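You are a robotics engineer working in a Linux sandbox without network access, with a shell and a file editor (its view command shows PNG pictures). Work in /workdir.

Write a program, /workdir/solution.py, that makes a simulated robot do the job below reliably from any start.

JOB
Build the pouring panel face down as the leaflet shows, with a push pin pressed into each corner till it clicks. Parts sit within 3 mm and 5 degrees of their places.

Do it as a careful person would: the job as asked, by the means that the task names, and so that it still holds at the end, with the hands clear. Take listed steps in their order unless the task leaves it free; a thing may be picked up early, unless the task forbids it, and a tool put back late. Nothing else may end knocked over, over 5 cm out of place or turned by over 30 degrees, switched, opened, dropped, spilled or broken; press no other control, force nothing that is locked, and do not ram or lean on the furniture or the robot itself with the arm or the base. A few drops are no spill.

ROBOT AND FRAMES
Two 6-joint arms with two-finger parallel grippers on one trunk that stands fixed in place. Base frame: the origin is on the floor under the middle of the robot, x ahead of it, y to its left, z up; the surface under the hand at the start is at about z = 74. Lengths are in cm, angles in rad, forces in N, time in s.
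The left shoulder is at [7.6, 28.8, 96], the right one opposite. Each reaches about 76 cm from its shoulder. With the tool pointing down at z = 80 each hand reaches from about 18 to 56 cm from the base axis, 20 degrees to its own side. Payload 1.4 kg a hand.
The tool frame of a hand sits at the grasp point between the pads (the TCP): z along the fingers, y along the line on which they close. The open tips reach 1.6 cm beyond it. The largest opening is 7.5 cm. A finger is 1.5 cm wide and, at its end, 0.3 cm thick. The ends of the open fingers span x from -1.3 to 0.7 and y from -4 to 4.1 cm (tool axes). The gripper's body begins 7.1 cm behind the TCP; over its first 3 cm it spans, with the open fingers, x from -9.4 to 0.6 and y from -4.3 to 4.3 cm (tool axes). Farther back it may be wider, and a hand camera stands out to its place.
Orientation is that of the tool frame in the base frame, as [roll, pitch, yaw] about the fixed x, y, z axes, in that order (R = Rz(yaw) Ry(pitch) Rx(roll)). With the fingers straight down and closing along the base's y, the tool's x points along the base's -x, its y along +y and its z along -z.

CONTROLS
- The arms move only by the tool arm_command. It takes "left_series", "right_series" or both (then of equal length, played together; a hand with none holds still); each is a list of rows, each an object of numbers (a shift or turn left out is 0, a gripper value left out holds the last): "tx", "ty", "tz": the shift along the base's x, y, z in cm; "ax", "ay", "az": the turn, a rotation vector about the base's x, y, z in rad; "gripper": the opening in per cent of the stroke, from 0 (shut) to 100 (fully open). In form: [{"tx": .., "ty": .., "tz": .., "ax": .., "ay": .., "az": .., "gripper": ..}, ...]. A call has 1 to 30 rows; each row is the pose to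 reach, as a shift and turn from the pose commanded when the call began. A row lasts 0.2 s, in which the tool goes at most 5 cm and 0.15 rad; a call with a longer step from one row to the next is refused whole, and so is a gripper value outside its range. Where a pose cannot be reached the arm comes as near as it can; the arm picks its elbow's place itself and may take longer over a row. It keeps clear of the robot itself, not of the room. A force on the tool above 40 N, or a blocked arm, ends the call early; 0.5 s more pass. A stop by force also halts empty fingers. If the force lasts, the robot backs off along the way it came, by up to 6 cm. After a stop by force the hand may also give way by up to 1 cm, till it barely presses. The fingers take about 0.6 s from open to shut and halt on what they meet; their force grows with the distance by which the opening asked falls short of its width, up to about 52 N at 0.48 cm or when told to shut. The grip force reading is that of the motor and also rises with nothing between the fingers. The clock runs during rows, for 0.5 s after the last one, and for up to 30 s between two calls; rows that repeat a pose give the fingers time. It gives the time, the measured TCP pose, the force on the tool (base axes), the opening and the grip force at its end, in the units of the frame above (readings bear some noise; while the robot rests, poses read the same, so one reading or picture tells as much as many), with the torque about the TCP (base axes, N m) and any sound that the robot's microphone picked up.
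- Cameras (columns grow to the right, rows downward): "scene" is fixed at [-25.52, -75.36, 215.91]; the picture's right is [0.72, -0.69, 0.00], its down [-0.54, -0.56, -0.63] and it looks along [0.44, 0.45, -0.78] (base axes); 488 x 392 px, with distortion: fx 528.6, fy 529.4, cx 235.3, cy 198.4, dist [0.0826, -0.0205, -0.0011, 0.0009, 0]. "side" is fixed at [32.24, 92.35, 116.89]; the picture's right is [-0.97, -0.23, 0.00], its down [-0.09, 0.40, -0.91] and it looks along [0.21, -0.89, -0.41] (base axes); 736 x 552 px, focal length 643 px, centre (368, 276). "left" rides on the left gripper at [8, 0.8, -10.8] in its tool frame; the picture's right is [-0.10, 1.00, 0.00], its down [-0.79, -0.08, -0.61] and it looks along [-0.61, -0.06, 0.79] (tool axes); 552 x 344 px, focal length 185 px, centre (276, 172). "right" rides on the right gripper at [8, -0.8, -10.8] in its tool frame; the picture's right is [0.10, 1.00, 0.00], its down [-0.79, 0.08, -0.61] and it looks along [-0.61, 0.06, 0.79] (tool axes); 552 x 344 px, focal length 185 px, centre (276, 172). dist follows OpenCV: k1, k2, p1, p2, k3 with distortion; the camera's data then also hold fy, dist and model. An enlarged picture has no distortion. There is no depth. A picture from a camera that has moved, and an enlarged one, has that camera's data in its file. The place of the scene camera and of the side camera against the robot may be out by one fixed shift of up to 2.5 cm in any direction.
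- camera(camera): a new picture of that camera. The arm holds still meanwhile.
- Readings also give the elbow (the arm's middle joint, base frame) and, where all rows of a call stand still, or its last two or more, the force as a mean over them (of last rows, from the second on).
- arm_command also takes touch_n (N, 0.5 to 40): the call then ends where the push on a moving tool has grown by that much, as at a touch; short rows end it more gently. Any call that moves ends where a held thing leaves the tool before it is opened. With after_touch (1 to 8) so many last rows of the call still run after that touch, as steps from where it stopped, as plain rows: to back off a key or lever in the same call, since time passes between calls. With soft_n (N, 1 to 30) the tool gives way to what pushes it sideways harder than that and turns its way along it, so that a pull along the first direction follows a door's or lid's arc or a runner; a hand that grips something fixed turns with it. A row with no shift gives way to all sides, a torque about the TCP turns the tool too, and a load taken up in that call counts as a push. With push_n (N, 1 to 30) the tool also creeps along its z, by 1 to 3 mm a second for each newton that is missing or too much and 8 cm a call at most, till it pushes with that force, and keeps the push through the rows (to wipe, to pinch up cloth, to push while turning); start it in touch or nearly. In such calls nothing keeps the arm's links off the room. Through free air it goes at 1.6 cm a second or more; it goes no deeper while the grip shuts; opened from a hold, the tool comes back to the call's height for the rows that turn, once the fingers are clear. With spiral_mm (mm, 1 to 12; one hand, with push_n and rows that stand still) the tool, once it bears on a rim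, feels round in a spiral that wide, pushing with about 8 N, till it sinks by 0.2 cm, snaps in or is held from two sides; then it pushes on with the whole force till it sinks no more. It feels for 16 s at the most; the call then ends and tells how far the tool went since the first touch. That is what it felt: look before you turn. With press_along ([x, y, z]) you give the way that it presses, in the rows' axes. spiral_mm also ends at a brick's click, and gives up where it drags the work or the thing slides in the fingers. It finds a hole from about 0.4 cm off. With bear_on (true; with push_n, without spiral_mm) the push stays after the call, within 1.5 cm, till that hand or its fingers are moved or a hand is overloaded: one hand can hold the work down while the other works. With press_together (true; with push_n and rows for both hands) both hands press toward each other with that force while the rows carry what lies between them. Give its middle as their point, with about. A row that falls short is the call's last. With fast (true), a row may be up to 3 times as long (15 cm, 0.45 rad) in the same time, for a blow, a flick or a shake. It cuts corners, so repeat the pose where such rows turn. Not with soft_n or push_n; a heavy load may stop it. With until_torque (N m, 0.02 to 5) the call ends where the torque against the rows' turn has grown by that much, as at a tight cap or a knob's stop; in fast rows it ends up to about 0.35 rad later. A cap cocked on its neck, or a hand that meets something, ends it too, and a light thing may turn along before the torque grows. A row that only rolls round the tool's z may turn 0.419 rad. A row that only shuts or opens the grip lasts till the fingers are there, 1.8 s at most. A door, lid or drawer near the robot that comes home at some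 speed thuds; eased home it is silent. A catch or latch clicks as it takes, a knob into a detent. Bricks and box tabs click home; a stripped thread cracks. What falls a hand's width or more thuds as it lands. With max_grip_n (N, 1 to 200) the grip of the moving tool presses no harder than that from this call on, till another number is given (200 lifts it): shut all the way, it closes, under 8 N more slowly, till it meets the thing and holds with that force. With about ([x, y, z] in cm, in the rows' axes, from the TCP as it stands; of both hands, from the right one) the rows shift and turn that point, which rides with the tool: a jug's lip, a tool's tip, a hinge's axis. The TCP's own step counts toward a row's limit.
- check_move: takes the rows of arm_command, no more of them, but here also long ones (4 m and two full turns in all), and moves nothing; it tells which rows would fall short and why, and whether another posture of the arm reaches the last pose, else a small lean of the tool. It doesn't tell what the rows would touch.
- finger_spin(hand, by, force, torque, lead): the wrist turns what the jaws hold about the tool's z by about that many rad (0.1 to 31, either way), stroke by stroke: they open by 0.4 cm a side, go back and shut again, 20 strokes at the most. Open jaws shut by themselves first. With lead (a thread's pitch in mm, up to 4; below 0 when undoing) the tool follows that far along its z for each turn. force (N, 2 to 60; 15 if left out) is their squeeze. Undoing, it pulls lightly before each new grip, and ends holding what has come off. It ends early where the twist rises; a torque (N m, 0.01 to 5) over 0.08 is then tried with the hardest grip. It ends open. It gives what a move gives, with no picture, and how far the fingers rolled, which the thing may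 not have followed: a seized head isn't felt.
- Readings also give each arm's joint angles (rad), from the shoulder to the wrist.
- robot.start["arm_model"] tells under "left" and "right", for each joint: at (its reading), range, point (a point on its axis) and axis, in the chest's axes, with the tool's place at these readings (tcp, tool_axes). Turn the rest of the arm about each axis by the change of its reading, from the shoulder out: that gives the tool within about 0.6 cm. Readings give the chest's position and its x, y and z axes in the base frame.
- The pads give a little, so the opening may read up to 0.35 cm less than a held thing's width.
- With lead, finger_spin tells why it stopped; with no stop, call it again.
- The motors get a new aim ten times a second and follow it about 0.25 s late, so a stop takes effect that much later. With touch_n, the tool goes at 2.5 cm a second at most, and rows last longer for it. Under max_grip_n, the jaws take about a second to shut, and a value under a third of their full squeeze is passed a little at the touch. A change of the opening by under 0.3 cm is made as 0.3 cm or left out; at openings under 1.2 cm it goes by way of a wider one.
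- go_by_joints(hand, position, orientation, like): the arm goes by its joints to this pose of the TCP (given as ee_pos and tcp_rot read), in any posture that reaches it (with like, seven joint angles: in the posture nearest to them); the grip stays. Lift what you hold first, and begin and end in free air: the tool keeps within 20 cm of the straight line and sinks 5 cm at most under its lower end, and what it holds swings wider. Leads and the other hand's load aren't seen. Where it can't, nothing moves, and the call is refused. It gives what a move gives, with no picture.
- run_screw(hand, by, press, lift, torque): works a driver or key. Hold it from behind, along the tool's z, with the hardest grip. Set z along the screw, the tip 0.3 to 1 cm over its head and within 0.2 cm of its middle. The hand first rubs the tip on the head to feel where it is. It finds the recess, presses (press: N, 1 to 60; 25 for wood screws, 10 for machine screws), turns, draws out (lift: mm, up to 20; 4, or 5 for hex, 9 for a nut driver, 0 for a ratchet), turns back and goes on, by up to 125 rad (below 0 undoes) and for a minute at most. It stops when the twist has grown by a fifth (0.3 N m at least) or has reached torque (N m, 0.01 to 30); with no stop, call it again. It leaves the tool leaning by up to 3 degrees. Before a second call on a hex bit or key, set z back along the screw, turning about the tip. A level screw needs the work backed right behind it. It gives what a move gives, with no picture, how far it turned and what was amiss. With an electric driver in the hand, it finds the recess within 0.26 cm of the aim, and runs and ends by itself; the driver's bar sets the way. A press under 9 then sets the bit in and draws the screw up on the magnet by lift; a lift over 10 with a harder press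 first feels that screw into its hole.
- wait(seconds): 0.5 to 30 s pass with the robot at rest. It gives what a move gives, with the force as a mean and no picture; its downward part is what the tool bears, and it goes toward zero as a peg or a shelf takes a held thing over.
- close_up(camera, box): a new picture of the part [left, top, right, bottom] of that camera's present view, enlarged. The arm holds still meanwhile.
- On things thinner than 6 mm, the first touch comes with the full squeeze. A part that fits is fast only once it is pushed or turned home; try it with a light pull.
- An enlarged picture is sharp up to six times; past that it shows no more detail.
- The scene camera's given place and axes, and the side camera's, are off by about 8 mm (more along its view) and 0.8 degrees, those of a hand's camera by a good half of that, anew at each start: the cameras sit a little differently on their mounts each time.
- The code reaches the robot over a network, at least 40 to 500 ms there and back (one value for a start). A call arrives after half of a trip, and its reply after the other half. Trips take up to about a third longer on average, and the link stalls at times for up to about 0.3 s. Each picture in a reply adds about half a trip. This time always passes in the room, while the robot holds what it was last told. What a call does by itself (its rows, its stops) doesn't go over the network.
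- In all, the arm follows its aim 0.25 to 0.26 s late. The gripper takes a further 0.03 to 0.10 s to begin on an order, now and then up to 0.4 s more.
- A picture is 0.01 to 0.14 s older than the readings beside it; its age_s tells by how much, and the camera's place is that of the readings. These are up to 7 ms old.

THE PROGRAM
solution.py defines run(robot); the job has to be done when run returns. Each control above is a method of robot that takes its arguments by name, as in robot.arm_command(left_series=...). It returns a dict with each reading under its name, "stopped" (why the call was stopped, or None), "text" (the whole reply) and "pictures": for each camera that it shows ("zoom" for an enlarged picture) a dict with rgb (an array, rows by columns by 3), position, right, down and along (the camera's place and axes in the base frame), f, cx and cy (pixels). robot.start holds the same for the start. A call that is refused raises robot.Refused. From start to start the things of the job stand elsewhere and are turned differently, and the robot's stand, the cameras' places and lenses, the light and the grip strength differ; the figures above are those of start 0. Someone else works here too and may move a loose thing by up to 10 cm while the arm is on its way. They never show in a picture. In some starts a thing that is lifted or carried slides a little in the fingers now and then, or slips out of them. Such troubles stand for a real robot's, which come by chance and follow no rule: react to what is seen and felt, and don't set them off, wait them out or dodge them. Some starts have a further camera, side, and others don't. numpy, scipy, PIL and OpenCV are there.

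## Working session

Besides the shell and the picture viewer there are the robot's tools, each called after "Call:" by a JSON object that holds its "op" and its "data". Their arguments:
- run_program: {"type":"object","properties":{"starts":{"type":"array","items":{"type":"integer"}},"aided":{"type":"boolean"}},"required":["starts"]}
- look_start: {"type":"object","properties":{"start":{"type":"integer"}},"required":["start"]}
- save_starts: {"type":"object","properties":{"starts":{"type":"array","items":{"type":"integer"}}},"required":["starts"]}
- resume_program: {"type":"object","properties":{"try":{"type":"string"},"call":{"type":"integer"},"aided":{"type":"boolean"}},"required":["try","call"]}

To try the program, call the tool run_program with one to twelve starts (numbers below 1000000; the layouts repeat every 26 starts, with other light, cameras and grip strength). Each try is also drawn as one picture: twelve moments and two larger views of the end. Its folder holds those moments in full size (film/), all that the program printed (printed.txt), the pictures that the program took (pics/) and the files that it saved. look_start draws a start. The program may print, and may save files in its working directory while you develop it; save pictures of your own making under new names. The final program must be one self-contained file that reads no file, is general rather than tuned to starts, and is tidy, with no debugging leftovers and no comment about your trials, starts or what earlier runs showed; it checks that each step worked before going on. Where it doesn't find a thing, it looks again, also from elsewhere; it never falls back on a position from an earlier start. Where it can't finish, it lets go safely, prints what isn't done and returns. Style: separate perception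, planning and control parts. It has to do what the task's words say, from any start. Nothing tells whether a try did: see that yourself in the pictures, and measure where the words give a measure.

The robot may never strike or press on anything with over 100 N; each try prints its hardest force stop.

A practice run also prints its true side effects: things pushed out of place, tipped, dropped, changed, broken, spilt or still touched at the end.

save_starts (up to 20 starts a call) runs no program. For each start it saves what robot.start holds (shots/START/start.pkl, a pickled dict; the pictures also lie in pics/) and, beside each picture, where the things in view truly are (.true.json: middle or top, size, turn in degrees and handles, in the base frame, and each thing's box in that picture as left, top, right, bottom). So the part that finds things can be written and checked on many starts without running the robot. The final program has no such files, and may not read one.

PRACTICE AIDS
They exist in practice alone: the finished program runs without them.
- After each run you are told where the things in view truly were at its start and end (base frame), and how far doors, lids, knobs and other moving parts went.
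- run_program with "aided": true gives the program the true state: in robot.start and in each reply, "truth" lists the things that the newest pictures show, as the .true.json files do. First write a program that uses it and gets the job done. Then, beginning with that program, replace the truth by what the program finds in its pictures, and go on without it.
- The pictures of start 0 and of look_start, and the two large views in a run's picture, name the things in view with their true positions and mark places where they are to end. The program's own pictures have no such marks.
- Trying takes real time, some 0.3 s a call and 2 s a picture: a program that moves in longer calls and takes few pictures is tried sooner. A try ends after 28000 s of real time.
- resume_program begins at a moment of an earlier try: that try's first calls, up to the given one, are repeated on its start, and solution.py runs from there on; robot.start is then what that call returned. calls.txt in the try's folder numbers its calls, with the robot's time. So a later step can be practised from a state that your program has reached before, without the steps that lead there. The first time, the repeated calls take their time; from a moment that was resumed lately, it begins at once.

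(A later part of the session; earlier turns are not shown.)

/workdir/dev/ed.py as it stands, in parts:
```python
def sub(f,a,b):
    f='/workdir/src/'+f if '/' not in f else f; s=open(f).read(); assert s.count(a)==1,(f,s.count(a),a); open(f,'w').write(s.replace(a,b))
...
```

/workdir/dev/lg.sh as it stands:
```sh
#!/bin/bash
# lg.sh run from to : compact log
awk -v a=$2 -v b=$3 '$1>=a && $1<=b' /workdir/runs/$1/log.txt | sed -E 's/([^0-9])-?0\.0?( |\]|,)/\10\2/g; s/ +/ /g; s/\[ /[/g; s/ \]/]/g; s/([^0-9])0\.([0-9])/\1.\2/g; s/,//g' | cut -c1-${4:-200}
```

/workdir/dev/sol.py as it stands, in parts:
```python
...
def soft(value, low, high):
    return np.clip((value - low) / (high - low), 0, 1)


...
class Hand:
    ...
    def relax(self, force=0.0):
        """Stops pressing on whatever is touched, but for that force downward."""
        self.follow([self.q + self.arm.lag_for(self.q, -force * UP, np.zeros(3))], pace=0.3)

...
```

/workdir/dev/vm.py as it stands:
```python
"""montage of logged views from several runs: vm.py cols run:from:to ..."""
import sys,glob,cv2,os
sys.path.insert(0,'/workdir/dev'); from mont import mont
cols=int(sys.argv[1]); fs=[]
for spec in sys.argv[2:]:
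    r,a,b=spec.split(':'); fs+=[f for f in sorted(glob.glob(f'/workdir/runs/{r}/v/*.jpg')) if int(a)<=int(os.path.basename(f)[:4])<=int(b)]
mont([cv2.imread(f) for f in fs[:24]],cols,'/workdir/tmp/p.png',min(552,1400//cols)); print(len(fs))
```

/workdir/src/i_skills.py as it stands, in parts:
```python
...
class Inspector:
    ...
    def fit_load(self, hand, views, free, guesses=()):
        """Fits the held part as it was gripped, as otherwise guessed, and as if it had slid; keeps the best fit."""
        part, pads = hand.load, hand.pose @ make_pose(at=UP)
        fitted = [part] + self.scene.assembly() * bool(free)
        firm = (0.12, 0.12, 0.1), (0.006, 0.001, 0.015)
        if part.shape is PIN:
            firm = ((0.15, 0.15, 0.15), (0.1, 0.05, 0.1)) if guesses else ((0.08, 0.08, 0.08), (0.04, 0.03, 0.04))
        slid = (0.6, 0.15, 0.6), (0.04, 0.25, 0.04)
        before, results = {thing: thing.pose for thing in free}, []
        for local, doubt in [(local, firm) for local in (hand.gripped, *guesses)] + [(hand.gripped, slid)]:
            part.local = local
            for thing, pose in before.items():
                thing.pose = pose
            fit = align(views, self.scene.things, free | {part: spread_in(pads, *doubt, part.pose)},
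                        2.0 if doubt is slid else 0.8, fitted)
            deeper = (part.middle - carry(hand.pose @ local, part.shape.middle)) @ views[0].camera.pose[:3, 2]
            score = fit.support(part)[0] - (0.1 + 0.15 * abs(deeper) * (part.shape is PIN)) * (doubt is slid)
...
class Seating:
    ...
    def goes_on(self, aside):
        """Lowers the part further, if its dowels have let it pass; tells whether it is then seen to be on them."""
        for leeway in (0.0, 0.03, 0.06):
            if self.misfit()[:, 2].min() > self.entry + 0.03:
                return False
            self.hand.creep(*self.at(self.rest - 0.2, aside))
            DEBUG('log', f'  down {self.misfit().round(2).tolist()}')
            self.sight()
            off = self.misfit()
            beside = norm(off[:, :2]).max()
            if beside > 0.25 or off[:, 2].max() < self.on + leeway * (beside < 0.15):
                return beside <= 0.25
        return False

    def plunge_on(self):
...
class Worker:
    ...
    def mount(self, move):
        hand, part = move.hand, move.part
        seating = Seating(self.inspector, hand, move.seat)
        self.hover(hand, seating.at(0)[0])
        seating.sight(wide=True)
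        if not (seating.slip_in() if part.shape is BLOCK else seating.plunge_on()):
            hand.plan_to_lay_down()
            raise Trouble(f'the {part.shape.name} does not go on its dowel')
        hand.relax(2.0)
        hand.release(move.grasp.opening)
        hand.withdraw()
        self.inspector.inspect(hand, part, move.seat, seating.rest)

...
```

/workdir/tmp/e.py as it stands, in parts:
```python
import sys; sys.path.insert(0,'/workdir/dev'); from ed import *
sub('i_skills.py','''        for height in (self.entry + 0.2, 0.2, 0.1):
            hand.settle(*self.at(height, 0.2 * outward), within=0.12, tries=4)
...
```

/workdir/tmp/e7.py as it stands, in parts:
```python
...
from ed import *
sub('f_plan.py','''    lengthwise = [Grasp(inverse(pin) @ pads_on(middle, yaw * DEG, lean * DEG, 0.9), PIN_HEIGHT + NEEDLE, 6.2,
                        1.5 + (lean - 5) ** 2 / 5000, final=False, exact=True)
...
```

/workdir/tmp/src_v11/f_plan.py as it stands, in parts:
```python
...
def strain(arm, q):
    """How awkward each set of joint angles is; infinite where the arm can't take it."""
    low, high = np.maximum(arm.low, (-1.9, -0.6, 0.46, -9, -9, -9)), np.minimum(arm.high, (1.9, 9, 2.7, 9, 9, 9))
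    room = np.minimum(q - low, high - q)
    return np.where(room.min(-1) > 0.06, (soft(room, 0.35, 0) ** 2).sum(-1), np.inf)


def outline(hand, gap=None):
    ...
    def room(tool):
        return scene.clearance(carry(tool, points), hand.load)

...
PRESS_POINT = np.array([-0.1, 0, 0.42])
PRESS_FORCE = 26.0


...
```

```bash
cd /workdir; dev/lg.sh 054_start209 300 460 150; echo; dev/lg.sh 054_start210 1120 1230 150
```

```text
 304 confirm .84 moved [-.32 -.07 -.1 .01 0 -.02]
 304 pick short bar right cost 1.3 from [45. -40. 75.] to [46. 14. 75.] relay False q [.97 1.16 .9 .66 2.11 .92]
 306 confirm .92 moved [-.21 -.07 .27 0 0 0]
 308 confirm .91 moved [-.02 .03 -.02 0 0 0]
 317 grip 2.32 of 2.4 miss [-.08 .05 -.09] z [.57 -.07 -.82] y [.11 .99 0]
 319 load .80/.80/.81 all .80 gap 2.32 slip [-.03 -.04 -.14 0 0 0] 
 319 mount short bar right cost 1.0 from [44. -40. 80.] to [46. 14. 75.] relay False q [.97 1.16 .91 .64 2.1 .91]
 322 load .84/.85 all .86 gap 2.32 slip [-.02 0 .02 0 0 0] panel [-.05 -.12 -.06]
 322 seen [[.11 -.15 5.94] [.11 -.04 5.8]]
 327 load .82/.81 all .81 gap 2.32 slip [0 .01 .02 0 0 0] panel [-.12 .03 .05]
 327 seen [[.15 -.1 2.07] [.15 -.12 1.98]]
 329 entry [[-.03 .01 1.79] [-.03 .05 1.88]] joint 1 way [-.17 -.25 -1.] aside [0 -0 0]
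 335 plunged [[-.02 0 1.39] [-.02 -.08 1.41]]
 336 down [[-.05 -.01 1.38] [-.05 -.05 1.4]]
 338 load .82/.82 all .83 gap 2.31 slip [-.02 .01 .04 0 0 -.01] panel [-.02 -.02 -.09]
 338 seen [[.01 .01 1.43] [.01 -.01 1.49]]
 339 down [[.24 .09 1.14] [.23 .15 1.47]]
 341 load .80/.84 all .83 gap 2.31 slip [-.03 .01 .06 .01 0 -.01] panel [.03 .05 -.06]
 341 seen [[.22 .03 1.2] [.22 .11 1.54]]
 342 down [[.24 .03 1.05] [.24 .09 1.42]]
 344 load .81/.82 all .83 gap 2.31 slip [-.03 .01 .05 .01 0 -.01] panel [.03 0 -.12]
 344 seen [[.2 .02 1.16] [.19 .11 1.55]]
 351 load .81/.81 all .79 gap 2.31 slip [-.03 .03 .06 0 0 -.01] panel [-.1 -.05 .34]
 351 seen [[.04 -.05 1.61] [.04 -.14 1.54]]
 364 entry [[-.04 0 2.05] [-.04 .04 2.11]] joint 1 way [-.17 -.25 -1.] aside [-.1 -.03 0]
 370 plunged [[-.02 -.04 1.29] [-.02 .04 1.32]]
 372 down [[.01 .01 1.25] [.01 .05 1.32]]
 374 load .83/.85 all .85 gap 2.31 slip [-.03 .02 .06 0 0 -.01] panel [.06 -.08 -.17]
 374 seen [[-.08 .05 1.47] [-.08 .14 1.55]]
 375 down [[-.11 .1 1.45] [-.11 .24 1.52]]
 377 load .76/.76 all .81 gap 2.31 slip [-.03 .01 .04 .01 0 -.01] panel [-.04 .05 -.02]
 377 seen [[-.08 .06 1.47] [-.08 .18 1.55]]
 378 down [[-.07 .06 1.41] [-.07 .16 1.49]]
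 380 load .78/.83 all .83 gap 2.31 slip [-.03 0 .05 .01 0 -.01] panel [0 -.01 -.05]
 380 seen [[-.08 .06 1.47] [-.08 .18 1.55]]
 387 load .79/.84 all .79 gap 2.31 slip [-.04 .03 .07 0 0 -.01] panel [.34 .01 .1]
 387 seen [[-.56 -.14 2.02] [-.56 -.08 1.69]]
 397 entry [[0 -.05 1.64] [0 -.05 1.64]] joint 1 way [-.17 -.25 -1.] aside [-.05 .01 0]
 402 plunged [[.04 .01 1.55] [.04 .02 1.55]]
 409 load .80/.75 all .80 gap 2.31 slip [-.03 -.01 -.04 0 0 0] panel [.02 .03 .03]
 409 seen [[-.29 -.41 2.02] [-.29 -.46 1.96]]
 415 entry [[-.02 -.25 1.7] [-.02 -.21 1.63]] joint 1 way [-.17 -.25 -1.] aside [-.02 -.18 0]
 420 plunged [[.18 -.12 1.56] [.18 -.09 1.56]]
 427 load .79/.84 all .79 gap 2.31 slip [-.06 .04 .09 0 0 -.01] panel [-.02 .01 -.02]
 427 seen [[-.26 -.19 1.85] [-.26 -.08 1.69]]
 440 entry [[-.34 -.04 1.69] [-.34 -.03 1.66]] joint 1 way [-.17 -.25 -1.] aside [-.27 -.03 0]
 445 plunged [[-.22 -.03 .84] [-.22 -.01 .82]]
 450 down [[-.26 -.01 .1] [-.26 .01 .11]]
 452 load .81/.84 all .84 gap 2.31 slip [-.17 .09 .27 -.01 0 0] panel [-.26 -.01 -.01]
 452 seen [[.26 .14 -.13] [.26 -.01 .04]]
 453 TROUBLE the short bar does not go on its dowel
 454 lay short bar right cost 3.5 from [45. 14. 80.] to [46. 2. 75.] relay True q [.49 1.1 1.02 .93 1. -1.41]
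 456 load .75/.79 all .75 gap 2.31 slip [-.08 -.01 .02 0 0 -.01] 

1128 grip 1.88 of 2.0 miss [0 -.04 -.01] z [-.2 .52 -.83] y [.93 .36 0]
1130 load .79/.79/.79 all .79 gap 1.88 slip [-.03 .02 .11 .01 -.01 0] 
1130 mount push pin right cost 1.9 from [38. -15. 80.] to [38. 20. 77.] relay False q [1.21 1.06 1.09 .44 2.53 .95]
1133 load .52/.58 all .72 gap 1.88 slip [.02 .02 .04 0 .02 .01] panel [-.02 -.34 .01]
1133 seen [[-.03 .51 6.36]]
1138 load .46/.50 all .69 gap 1.88 slip [-.02 .01 .06 0 0 0] panel [-.02 .14 -.05]
1138 seen [[.17 -.24 1.82]]
1152 entry [[.12 .03 1.45]] joint 1 way [-.11 -.29 -1.] aside [0 -0 0]
1157 plunged [[.09 -.06 1.32]]
1160 load .45/.49 all .68 gap 1.88 slip [-.03 .01 .07 0 0 .01] panel [.02 -.02 .03]
1160 seen [[.1 .11 1.67]]
1164 entry [[-.01 -.08 1.35]] joint 1 way [-.11 -.29 -1.] aside [-.05 .03 0]
1169 plunged [[-.01 .04 1.16]]
1171 down [[.02 .12 1.12]]
1172 load .49/.54 all .68 gap 1.88 slip [-.02 .01 .05 0 .01 .01] panel [-.16 -.2 -.06]
1172 seen [[-.03 .16 1.23]]
1173 down [[.12 .22 1.21]]
1174 load .49/.53 all .70 gap 1.88 slip [-.02 .01 .05 0 .01 .01] panel [-.02 -.06 -.02]
1174 seen [[.06 .22 1.23]]
1178 load .45/.52 all .68 gap 1.88 slip [-.02 .01 .05 0 .01 .01] panel [.18 .26 .05]
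1178 seen [[-.07 -.13 1.59]]
1182 entry [[-.1 0 1.37]] joint 1 way [-.11 -.29 -1.] aside [-.07 .02 0]
1187 plunged [[-.03 .11 1.14]]
1189 down [[.03 .17 1.13]]
1190 load .42/.52 all .68 gap 1.88 slip [-.02 .01 .05 0 0 .01] panel [-.15 -.22 -.05]
1190 seen [[-.02 .23 1.23]]
1196 load .51/.57 all .70 gap 1.88 slip [-.02 .01 .06 0 .01 .01] panel [.15 .23 .11]
1196 seen [[-.07 -.58 1.45]]
1198 entry [[.06 -.25 1.54]] joint 1 way [-.11 -.29 -1.] aside [0 -.28 0]
1204 plunged [[.01 -.45 1.09]]
1205 down [[.03 -.59 .56]]
1206 load .50/.55 all .66 gap 1.88 slip [-.01 .01 .04 0 .01 .01] panel [.04 -.16 -.09]
1206 seen [[-.06 -.48 .69]]
1211 load .47/.56 all .68 gap 1.88 slip [-.02 .01 .06 0 .01 .01] panel [.07 .13 .08]
1211 seen [[.09 .01 1.56]]
1212 entry [[-.1 .01 1.52]] joint 1 way [-.11 -.29 -1.] aside [-.13 .06 0]
1218 plunged [[-.11 .16 1.1]]
1219 down [[-.07 .18 1.11]]
1220 load .46/.53 all .65 gap 1.88 slip [-.02 .01 .06 0 .01 .01] panel [-.07 -.08 -.1]
1220 seen [[-.04 .23 1.23]]
1225 down [[.12 .34 1.15]]
1226 load .51/.56 all .68 gap 1.88 slip [-.04 .01 .08 0 0 .01] panel [.05 .03 -.07]
1226 seen [[.15 .35 1.23]]
1227 TROUBLE the push pin does not go on its dowel
1228 lay push pin right cost 4.6 from [38. 19. 84.] to [52. -12. 75.] relay True q [.04 1.17 1.14 .92 .99 1.45]
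1230 load .76/.76 all .76 gap 1.88 slip [-.01 .03 .01 -.01 -.01 .02] 
```

```bash
cd /workdir; python3 dev/vm.py 3 054_start209:327:344 054_start209:374:380 054_start209:427:452
```

```text
9
```

View /workdir/tmp/p.png

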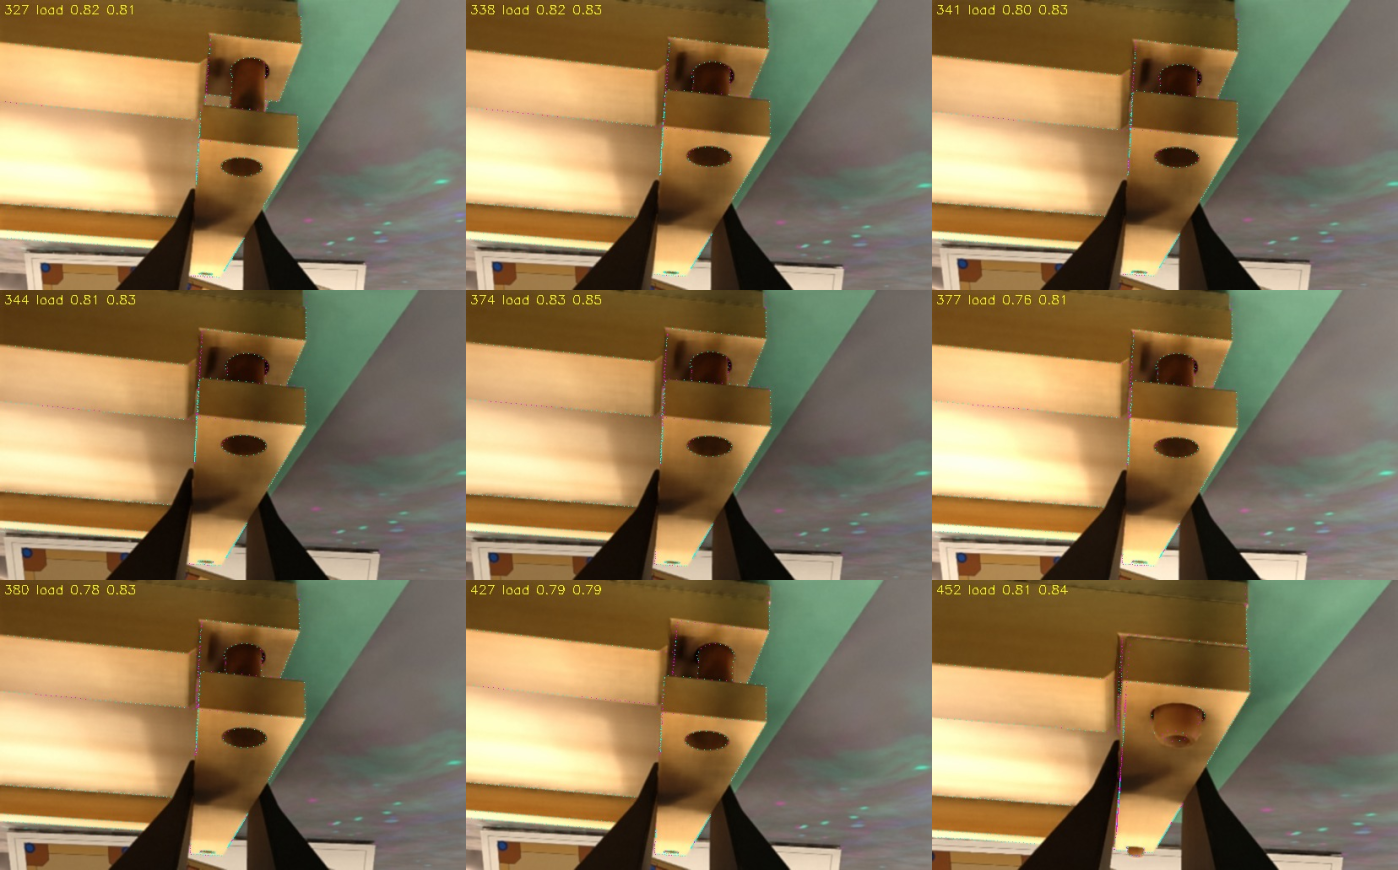

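```bash
cd /workdir; python3 dev/vm.py 3 054_start210:1130:1138 054_start210:1172:1178 054_start210:1196:1211; sed -n 1,75p src/b_shapes.py
```

```text
9

TABLE, MAT, WOOD, DOWEL, CHERRY, BLUE, STEEL, HAND, HOLE, CARD = range(10)


class Shape:
    """Convex solids, with the edges of them that a camera can see."""

    def __init__(self, name):
        self.name = name
        self.solids = []     # (face normals, face offsets, material, middle, radius)
        self.corners = []    # the solids' vertices
        self.lines = []      # (from, to)
        self.rings = []      # (middle, radius, is a hole); their axis is z
        self.cones = []      # (x, y, lower (radius, z), upper (radius, z))

    def solid(self, points, material):
        points = np.array(points, float)
        faces = np.unique(ConvexHull(points).equations.round(7), axis=0)
        middle = (points.min(0) + points.max(0)) / 2
        self.solids.append((faces[:, :3], -faces[:, 3], material, middle, norm(points - middle).max()))
        self.corners.append(points)

    def prism(self, outline, low, high, material):
        self.solid([(x, y, z) for x, y in outline for z in (low, high)], material)
        for a, b in zip(outline, outline[1:] + outline[:1]):
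            for line in (((*a, low), (*b, low)), ((*a, high), (*b, high)), ((*a, low), (*a, high))):
                self.lines.append(np.array(line, float))

    def box(self, x0, x1, y0, y1, low, high, material):
        self.prism([(x0, y0), (x1, y0), (x1, y1), (x0, y1)], low, high, material)

    def turned(self, x, y, profile, material):
        """A convex body of revolution; profile lists (radius, z)."""
        around = np.arange(20) * np.pi / 10
        self.solid([(x + r * np.cos(a), y + r * np.sin(a), z) for r, z in profile for a in around], material)
        self.cones += [(x, y, *pair) for pair in zip(profile, profile[1:])]

    def ring(self, x, y, z, radius, hole=False):
        self.rings.append((np.array([x, y, z], float), radius, hole))

    def edge_points(self, eye, spacing):
        """Points on the edges as seen from eye, their tangents, and which lie on a hole's rim."""
        lines = list(self.lines)
        for x, y, (r0, z0), (r1, z1) in self.cones:
            away = eye - (x, y, z0)
            cosine = (r0 + (r1 - r0) / (z1 - z0) * away[2]) / max(norm(away[:2]), 1e-6)
            if abs(cosine) < 0.9:
                for a in np.arctan2(away[1], away[0]) + np.arccos(cosine) * np.array([1, -1]):
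                    lines.append(np.array([(x + r * np.cos(a), y + r * np.sin(a), z) for r, z in ((r0, z0), (r1, z1))]))
        points, tangents, holes = [], [], []
        for a, b in lines:
            n = int(np.clip(round(norm(b - a) / spacing), 1, 150))
            points.append(a + np.outer((np.arange(n) + 0.5) / n, b - a))
            tangents.append(np.tile(unit(b - a), (n, 1)))
            holes.append(np.zeros(n, bool))
        for middle, radius, hole in self.rings:
            n = int(np.clip(2 * np.pi * radius / spacing, 10, 48))
            a = np.arange(n) * 2 * np.pi / n
            points.append(middle + radius * np.c_[np.cos(a), np.sin(a), 0 * a])
            tangents.append(np.c_[-np.sin(a), np.cos(a), 0 * a])
            holes.append(np.full(n, hole))
        return np.vstack(points), np.vstack(tangents), np.concatenate(holes)

    def cast(self, eye, rays, shrink=0.0):
        """Where rays from eye first meet the shape (in ray lengths), the material and the normal there."""
        first = np.full(len(rays), np.inf)
        material = np.zeros(len(rays), int)
        normal = np.zeros((len(rays), 3))
        heading = unit(rays)
        for normals, offsets, stuff, middle, radius in self.solids:
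            to_middle = middle - eye
            near = np.flatnonzero(to_middle @ to_middle - (heading @ to_middle) ** 2 < (radius + abs(shrink)) ** 2)
            if not len(near):
                continue
            slope = rays[near] @ normals.T + 1e-12
```

View /workdir/tmp/p.png

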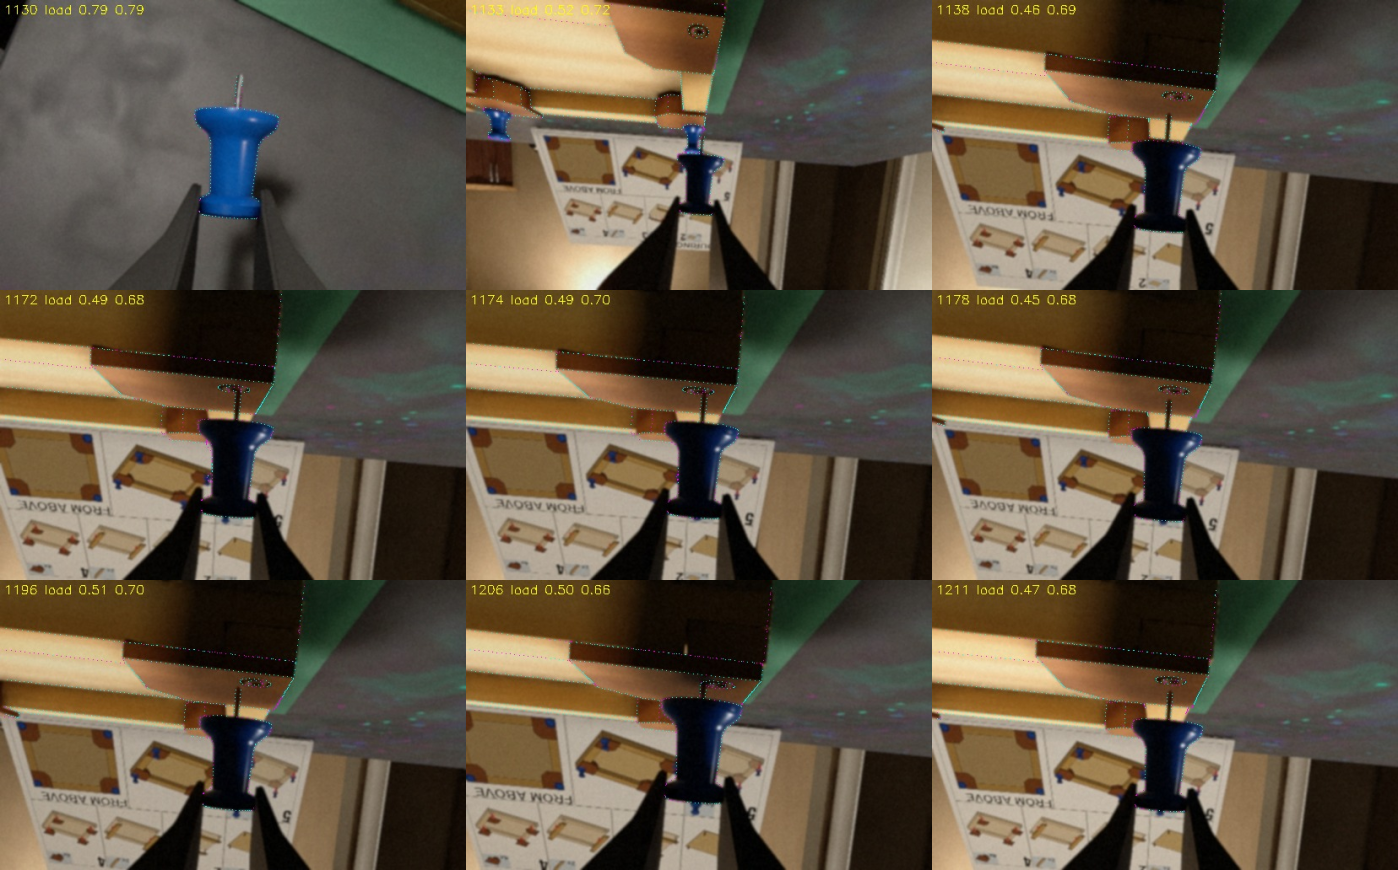

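```bash
cd /workdir; cat dev/ed.py; python3 - <<'E'
import sys; sys.path.insert(0,'dev')
from ed import *
sub('i_skills.py','''            if beside > 0.25 or off[:, 2].max() < self.on + leeway * (beside < 0.15):
                return beside <= 0.25
        return False
''','''            if off[:, 2].max() < self.on + leeway * (beside < 0.15):
                return beside < (0.25 if self.part.shape is PIN else 0.6)
            if beside > 0.25:
                break
        return False
''')
sub('i_skills.py','''        hand.relax(2.0)
        hand.release''','''        if part.shape is PIN:
            hand.relax(SETTING_FORCE)
        hand.relax(2.0)
        hand.release''')
sub('f_plan.py','''PRESS_FORCE = 26.0
''','''SETTING_FORCE = 6.0     # sinks a pin so far that it stands by itself
PRESS_FORCE = 26.0
''')
sub('f_plan.py','''    room = np.minimum(q - low, high - q)
    return np.where(room.min(-1) > 0.06, (soft(room, 0.35, 0) ** 2).sum(-1), np.inf)
''','''    room = np.minimum(q - low, high - q)
    outstretched = soft(q[..., 2], 0.66, 0.52)
    return np.where(room.min(-1) > 0.06, (soft(room, 0.35, 0) ** 2).sum(-1) + outstretched, np.inf)
''')
E
grep -n "def soft" -A4 src/a_base.py; grep -n "strain(" src/*.py; cat src/h_survey.py
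```

```text
def sub(f,a,b):
    f='/workdir/src/'+f if '/' not in f else f; s=open(f).read(); assert s.count(a)==1,(f,s.count(a),a); open(f,'w').write(s.replace(a,b))
def between(f,a,b,new):
    f='/workdir/src/'+f if '/' not in f else f; s=open(f).read(); assert s.count(a)==1,(f,s.count(a),a); i=s.index(a); j=len(s) if b is None else s.index(b,i); open(f,'w').write(s[:i]+new+s[j:])
src/f_plan.py:10:def strain(arm, q):
src/f_plan.py:63:        self.q = q[(strain(hand.arm, q) < 0.6) & (lowest > TABLE_Z + 5.5)]
src/f_plan.py:281:        cost = np.maximum(*(strain(arm, arm.motors_for(backed(tools, by), rough=True)) for by in (0, HOVER)))
src/f_plan.py:409:                options.append((costs[k] + strain(hand.arm, q + lag) + 40 * lag[3:] @ lag[3:], hand, tools[k]))


class Robot:
    """Both hands at one scene; while one works, the other waits at the side."""

    def __init__(self, robot, scene):
        self.scene = scene
        self.hands = [Hand(robot, name) for name in ('right', 'left')]
        self.lookouts = {hand: Lookouts(hand) for hand in self.hands}
        self.out = list(self.hands)

    def park(self, keep=None):
        for hand in [hand for hand in self.out if hand is not keep]:
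            side = hand.arm.side
            self.go(hand, hand.arm.solve(tool_pose((24, -52 * side, 100), -0.9 * side)))
            self.out.remove(hand)

    def use(self, hand):
        self.park(keep=hand)
        self.out = [hand]

    def go(self, hand, q, gap=None):
        path = route(self.scene, hand, q, gap)
        if path is None:
            raise Trouble(f'the {hand.name} hand has no clear way')
        hand.travel(path, gap=gap)

    def visit(self, hand, merit):
        """Takes the hand to its best lookout."""
        self.use(hand)
        index, path = self.lookouts[hand].best(self.scene, merit)
        hand.travel(path)
        return index

    def recover(self):
        """Notes a part that has left the fingers, and takes the hands clear."""
        for hand in self.out:
            part = hand.load
            if part and hand.gap < hand.grasp.width - 1:
                hand.release(FULL_GAP)
                self.scene.forget(part)
            if self.scene.clearance(carry(hand.pose, outline(hand)), hand.load) < 1.0:
                hand.withdraw()
            if hand.stopped:
                hand.resync()


class Survey:
    """Finds the panel, calibrates both arms on it, and finds the other things."""

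    SIGHTINGS = 10
    LOOKS = 24
    OVERVIEWS = ((48, 9), (40, -3), (48, 21), (57, 3), (38, 14))

    def __init__(self, robot):
        self.robot, self.scene = robot, robot.scene
        self.beginnings = 0
        self.dice = np.random.default_rng(0)

    def overview(self, hand, middle):
        """A high view of the table around a place, which also gives the camera's colour cast."""
        lookouts = self.robot.lookouts[hand]
        x, y = grid(np.linspace(-15, 15, 7), np.linspace(-24, 24, 7))
        high = hand.arm.tool(lookouts.q)[:, 2, 3] > 94
        self.robot.visit(hand, high * lookouts.sight(np.c_[x + middle[0], y + middle[1], 0 * x + PANEL_Z]).sum(1))
        view = hand.look()
        colour = Chart(view, TABLE_Z).table_colour()
        hand.gain = view.gain = np.float32(view.gain * TABLE_GREY / colour)
        return view

    def find_panel(self, hand, middle):
        chart = Chart(self.overview(hand, middle), PANEL_Z)
        leads = [lead for lead in chart.by_colour(PANEL, [], 0.4) if lead.place[0] > STAND.bounds[1][0] + PANEL_HALF[0]]
        for lead in leads[:2]:
            panel = Body(PANEL, flat_pose(*lead.place, lead.yaw))
            if self.sight(hand, Calibration(hand.arm, panel, anchored=False), [panel]):
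                return panel
        raise Trouble('the panel is not to be seen')

    def find_panel_again(self, hand):
        """Looks for the panel, with the parts on it, around the place where it was."""
        scene, panel = self.scene, self.scene.panel
        before = panel.pose
        for aside in ((0, 0, 0), (-6, 8, 0), (-6, -8, 0), (8, 0, 0)):
            chart = Chart(self.overview(hand, before[:3, 3] + aside), PANEL_Z + 0.5)
            for _, _, place, yaw in chart.by_colour(PANEL, hand.in_view(chart.view.camera), 0.4)[:2]:
                panel.pose = flat_pose(*place[:2], PANEL_Z, yaw_of(before) + wrap(2 * (yaw - yaw_of(before))) / 2)
                view = hand.look(panel.corners(), margin=3.0)
                fit = align([view], scene.things, {panel: spread(1.2, 0.08, 0.2, 0.004)}, 3.5, scene.assembly())
                DEBUG('view', view, scene.assembly(), scene.things, f'refind {fit.support()[0]:.2f}')
                if fit.support()[0] > 0.52 and fit.support()[1] > 60:
                    scene.panel_lost = False
                    return
            panel.pose = before
        raise Trouble('the panel is not to be found')

    def sight(self, hand, calibration, things):
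        """Measures where the camera is against the panel, and learns from it."""
        panel, doubt = calibration.panel, calibration.doubt(hand.q) + spread(0.15, 0.005)
        slack = float(np.clip(2 * np.sqrt(np.trace(doubt[:3, :3]) + 400 * np.trace(doubt[3:, 3:])), 0.8, 5))
        view = hand.look(panel.corners(), margin=slack)
        fit = align([view], things, {view.camera: doubt}, slack, [panel])
        share, count = fit.support()
        DEBUG('sight', view, [panel], things, share, count, slack)
        if share > 0.4 and count > 60:
            calibration.add(hand.q, hand.play, view.camera.pose, fit.doubt(view.camera))
        return share > 0.4 and count > 60

    def calibrate(self, hand, anchored):
        panel = self.scene.panel
        calibration = Calibration(hand.arm, panel, anchored)
        lookouts = self.robot.lookouts[hand]
        marks = carry(panel.pose, np.c_[np.vstack([DOWELS, (DOWELS + np.roll(DOWELS, 1, 0)) / 2]), np.ones(8)])
        fresh = (lookouts.sight(marks) > 0.15).sum(1) >= 7
        misses = 0
        while misses < 5:
            misses += not self.sight(hand, calibration, self.scene.things)
            if len(calibration.sightings) == self.SIGHTINGS:
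                return
            news = np.linalg.slogdet(np.eye(6) + calibration.doubt(lookouts.q) @ np.linalg.inv(spread(0.1, 0.004)))[1]
            fresh &= lookouts.elsewhere(0.25)
            self.robot.visit(hand, news * fresh)
        raise Trouble(f'the {hand.name} camera does not make out the panel')

    def find_leaflet(self):
        x, y = grid((22, 30), np.linspace(-28, 28, 9))
        foot = self.scene.panel.pose[:3, 3] + np.c_[x, y, 0 * x]
        finder = LeafletFinder(self.scene)
        for hand in self.robot.hands[::-1]:
            lookouts = self.robot.lookouts[hand]
            merit = lookouts.sight(foot).sum(1)
            for _ in range(5):
                self.robot.visit(hand, merit)
                finder.add(hand.look())
                leaflet = finder.leaflet()
                if leaflet:
                    return leaflet
                merit *= lookouts.elsewhere(0.6)
        return None

    def search(self, shapes, near=None):
        """Looks around, first near a place if one is given, till the scene holds all things of these shapes."""
        scene, robot = self.scene, self.robot
        x, y = grid(np.arange(20, 84, 4.0), np.arange(-56, 57, 4.0) + scene.panel.pose[1, 3])
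        cells = np.c_[x, y, np.full(len(x), TABLE_Z + 1)]

        def around(place, reach):
            return np.exp(-0.5 * (norm(cells[:, :2] - place[:2]) / reach) ** 2)

        low = level_of(scene.without(*(hand.load for hand in robot.hands)), cells) < TABLE_Z + 7
        need = around(scene.panel.middle + (3, 0, 0), 45) * low * (x > scene.panel.middle[0] - 23)
        need *= 1 if near is None else 0.02 + around(near, 8)
        sights = {hand: robot.lookouts[hand].sight(cells) for hand in robot.hands}
        for turn in range(self.LOOKS):
            if not any(scene.missing(shape) for shape in shapes if shape in PARTS or turn < 10):
                return
            merits = {hand: sight @ need * (1 if hand in robot.out else 0.6) * self.dice.uniform(0.85, 1, len(sight))
                      for hand, sight in sights.items()}
            hand = max(merits, key=lambda hand: merits[hand].max())
            index = robot.visit(hand, merits[hand])
            total = need.sum()
            need *= 1 - 0.9 * sights[hand][index]
            sights[hand][~robot.lookouts[hand].elsewhere(0.25)] = 0
            for place in scan(hand, scene, max(LIKELY, 0.8 - 0.02 * turn)):
                need += 0.03 * total * around(place, 2.5)
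            DEBUG('log', f'look {turn} {hand.name} {hand.pose[:3, 3].round()} ' + ' '.join(str(len(scene.parts(s))) for s in [*PARTS, RACK]))

    def begin(self):
        """Till things are found, the hands keep above them all, and before the place where the leaflet may be."""
        scene, (first, second) = self.scene, self.robot.hands
        ceiling = Body(block_of('unknown things', 10, 100, -80, 90, 70, TABLE_Z + 5.5))
        scene.things, scene.guards = [], [Body(STAND), ceiling]
        first.arm.errors = second.arm.errors = ERROR_MEAN
        self.beginnings += 1
        panel = scene.panel = self.find_panel(first, self.OVERVIEWS[(self.beginnings - 1) % len(self.OVERVIEWS)])
        wall = Body(block_of('unknown leaflet', LEAFLET_NEAREST, 60, -30, 30, -2, 30), make_pose(at=panel.pose[:3, 3]))
        scene.guards.append(wall)
        mat = scene.mat = Body(MAT_SHAPE, raised(panel.pose, TABLE_Z - PANEL_Z))
        scene.things += [panel, mat]
        mat.ride_on(panel)
        self.calibrate(first, anchored=False)
        self.overview(second, panel.middle)
        self.calibrate(second, anchored=True)
        mat.ride_on(None)
        leaflet = self.find_leaflet()
        if leaflet:
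            scene.things.append(leaflet)
            scene.guards.remove(wall)
        self.search([*PARTS, RACK])
        scene.guards.remove(ceiling)
        scene.extent = np.vstack([thing.corners()[:, :2] for thing in scene.things])
```

```bash
cd /workdir; grep -n "soft" src/a_base.py | head -3; cat dev/maxtr.txt; python3 dev/build.py exp_job; python3 -c "
import sys; sys.path.insert(0,'dev'); import sol"
```

```text
12
```

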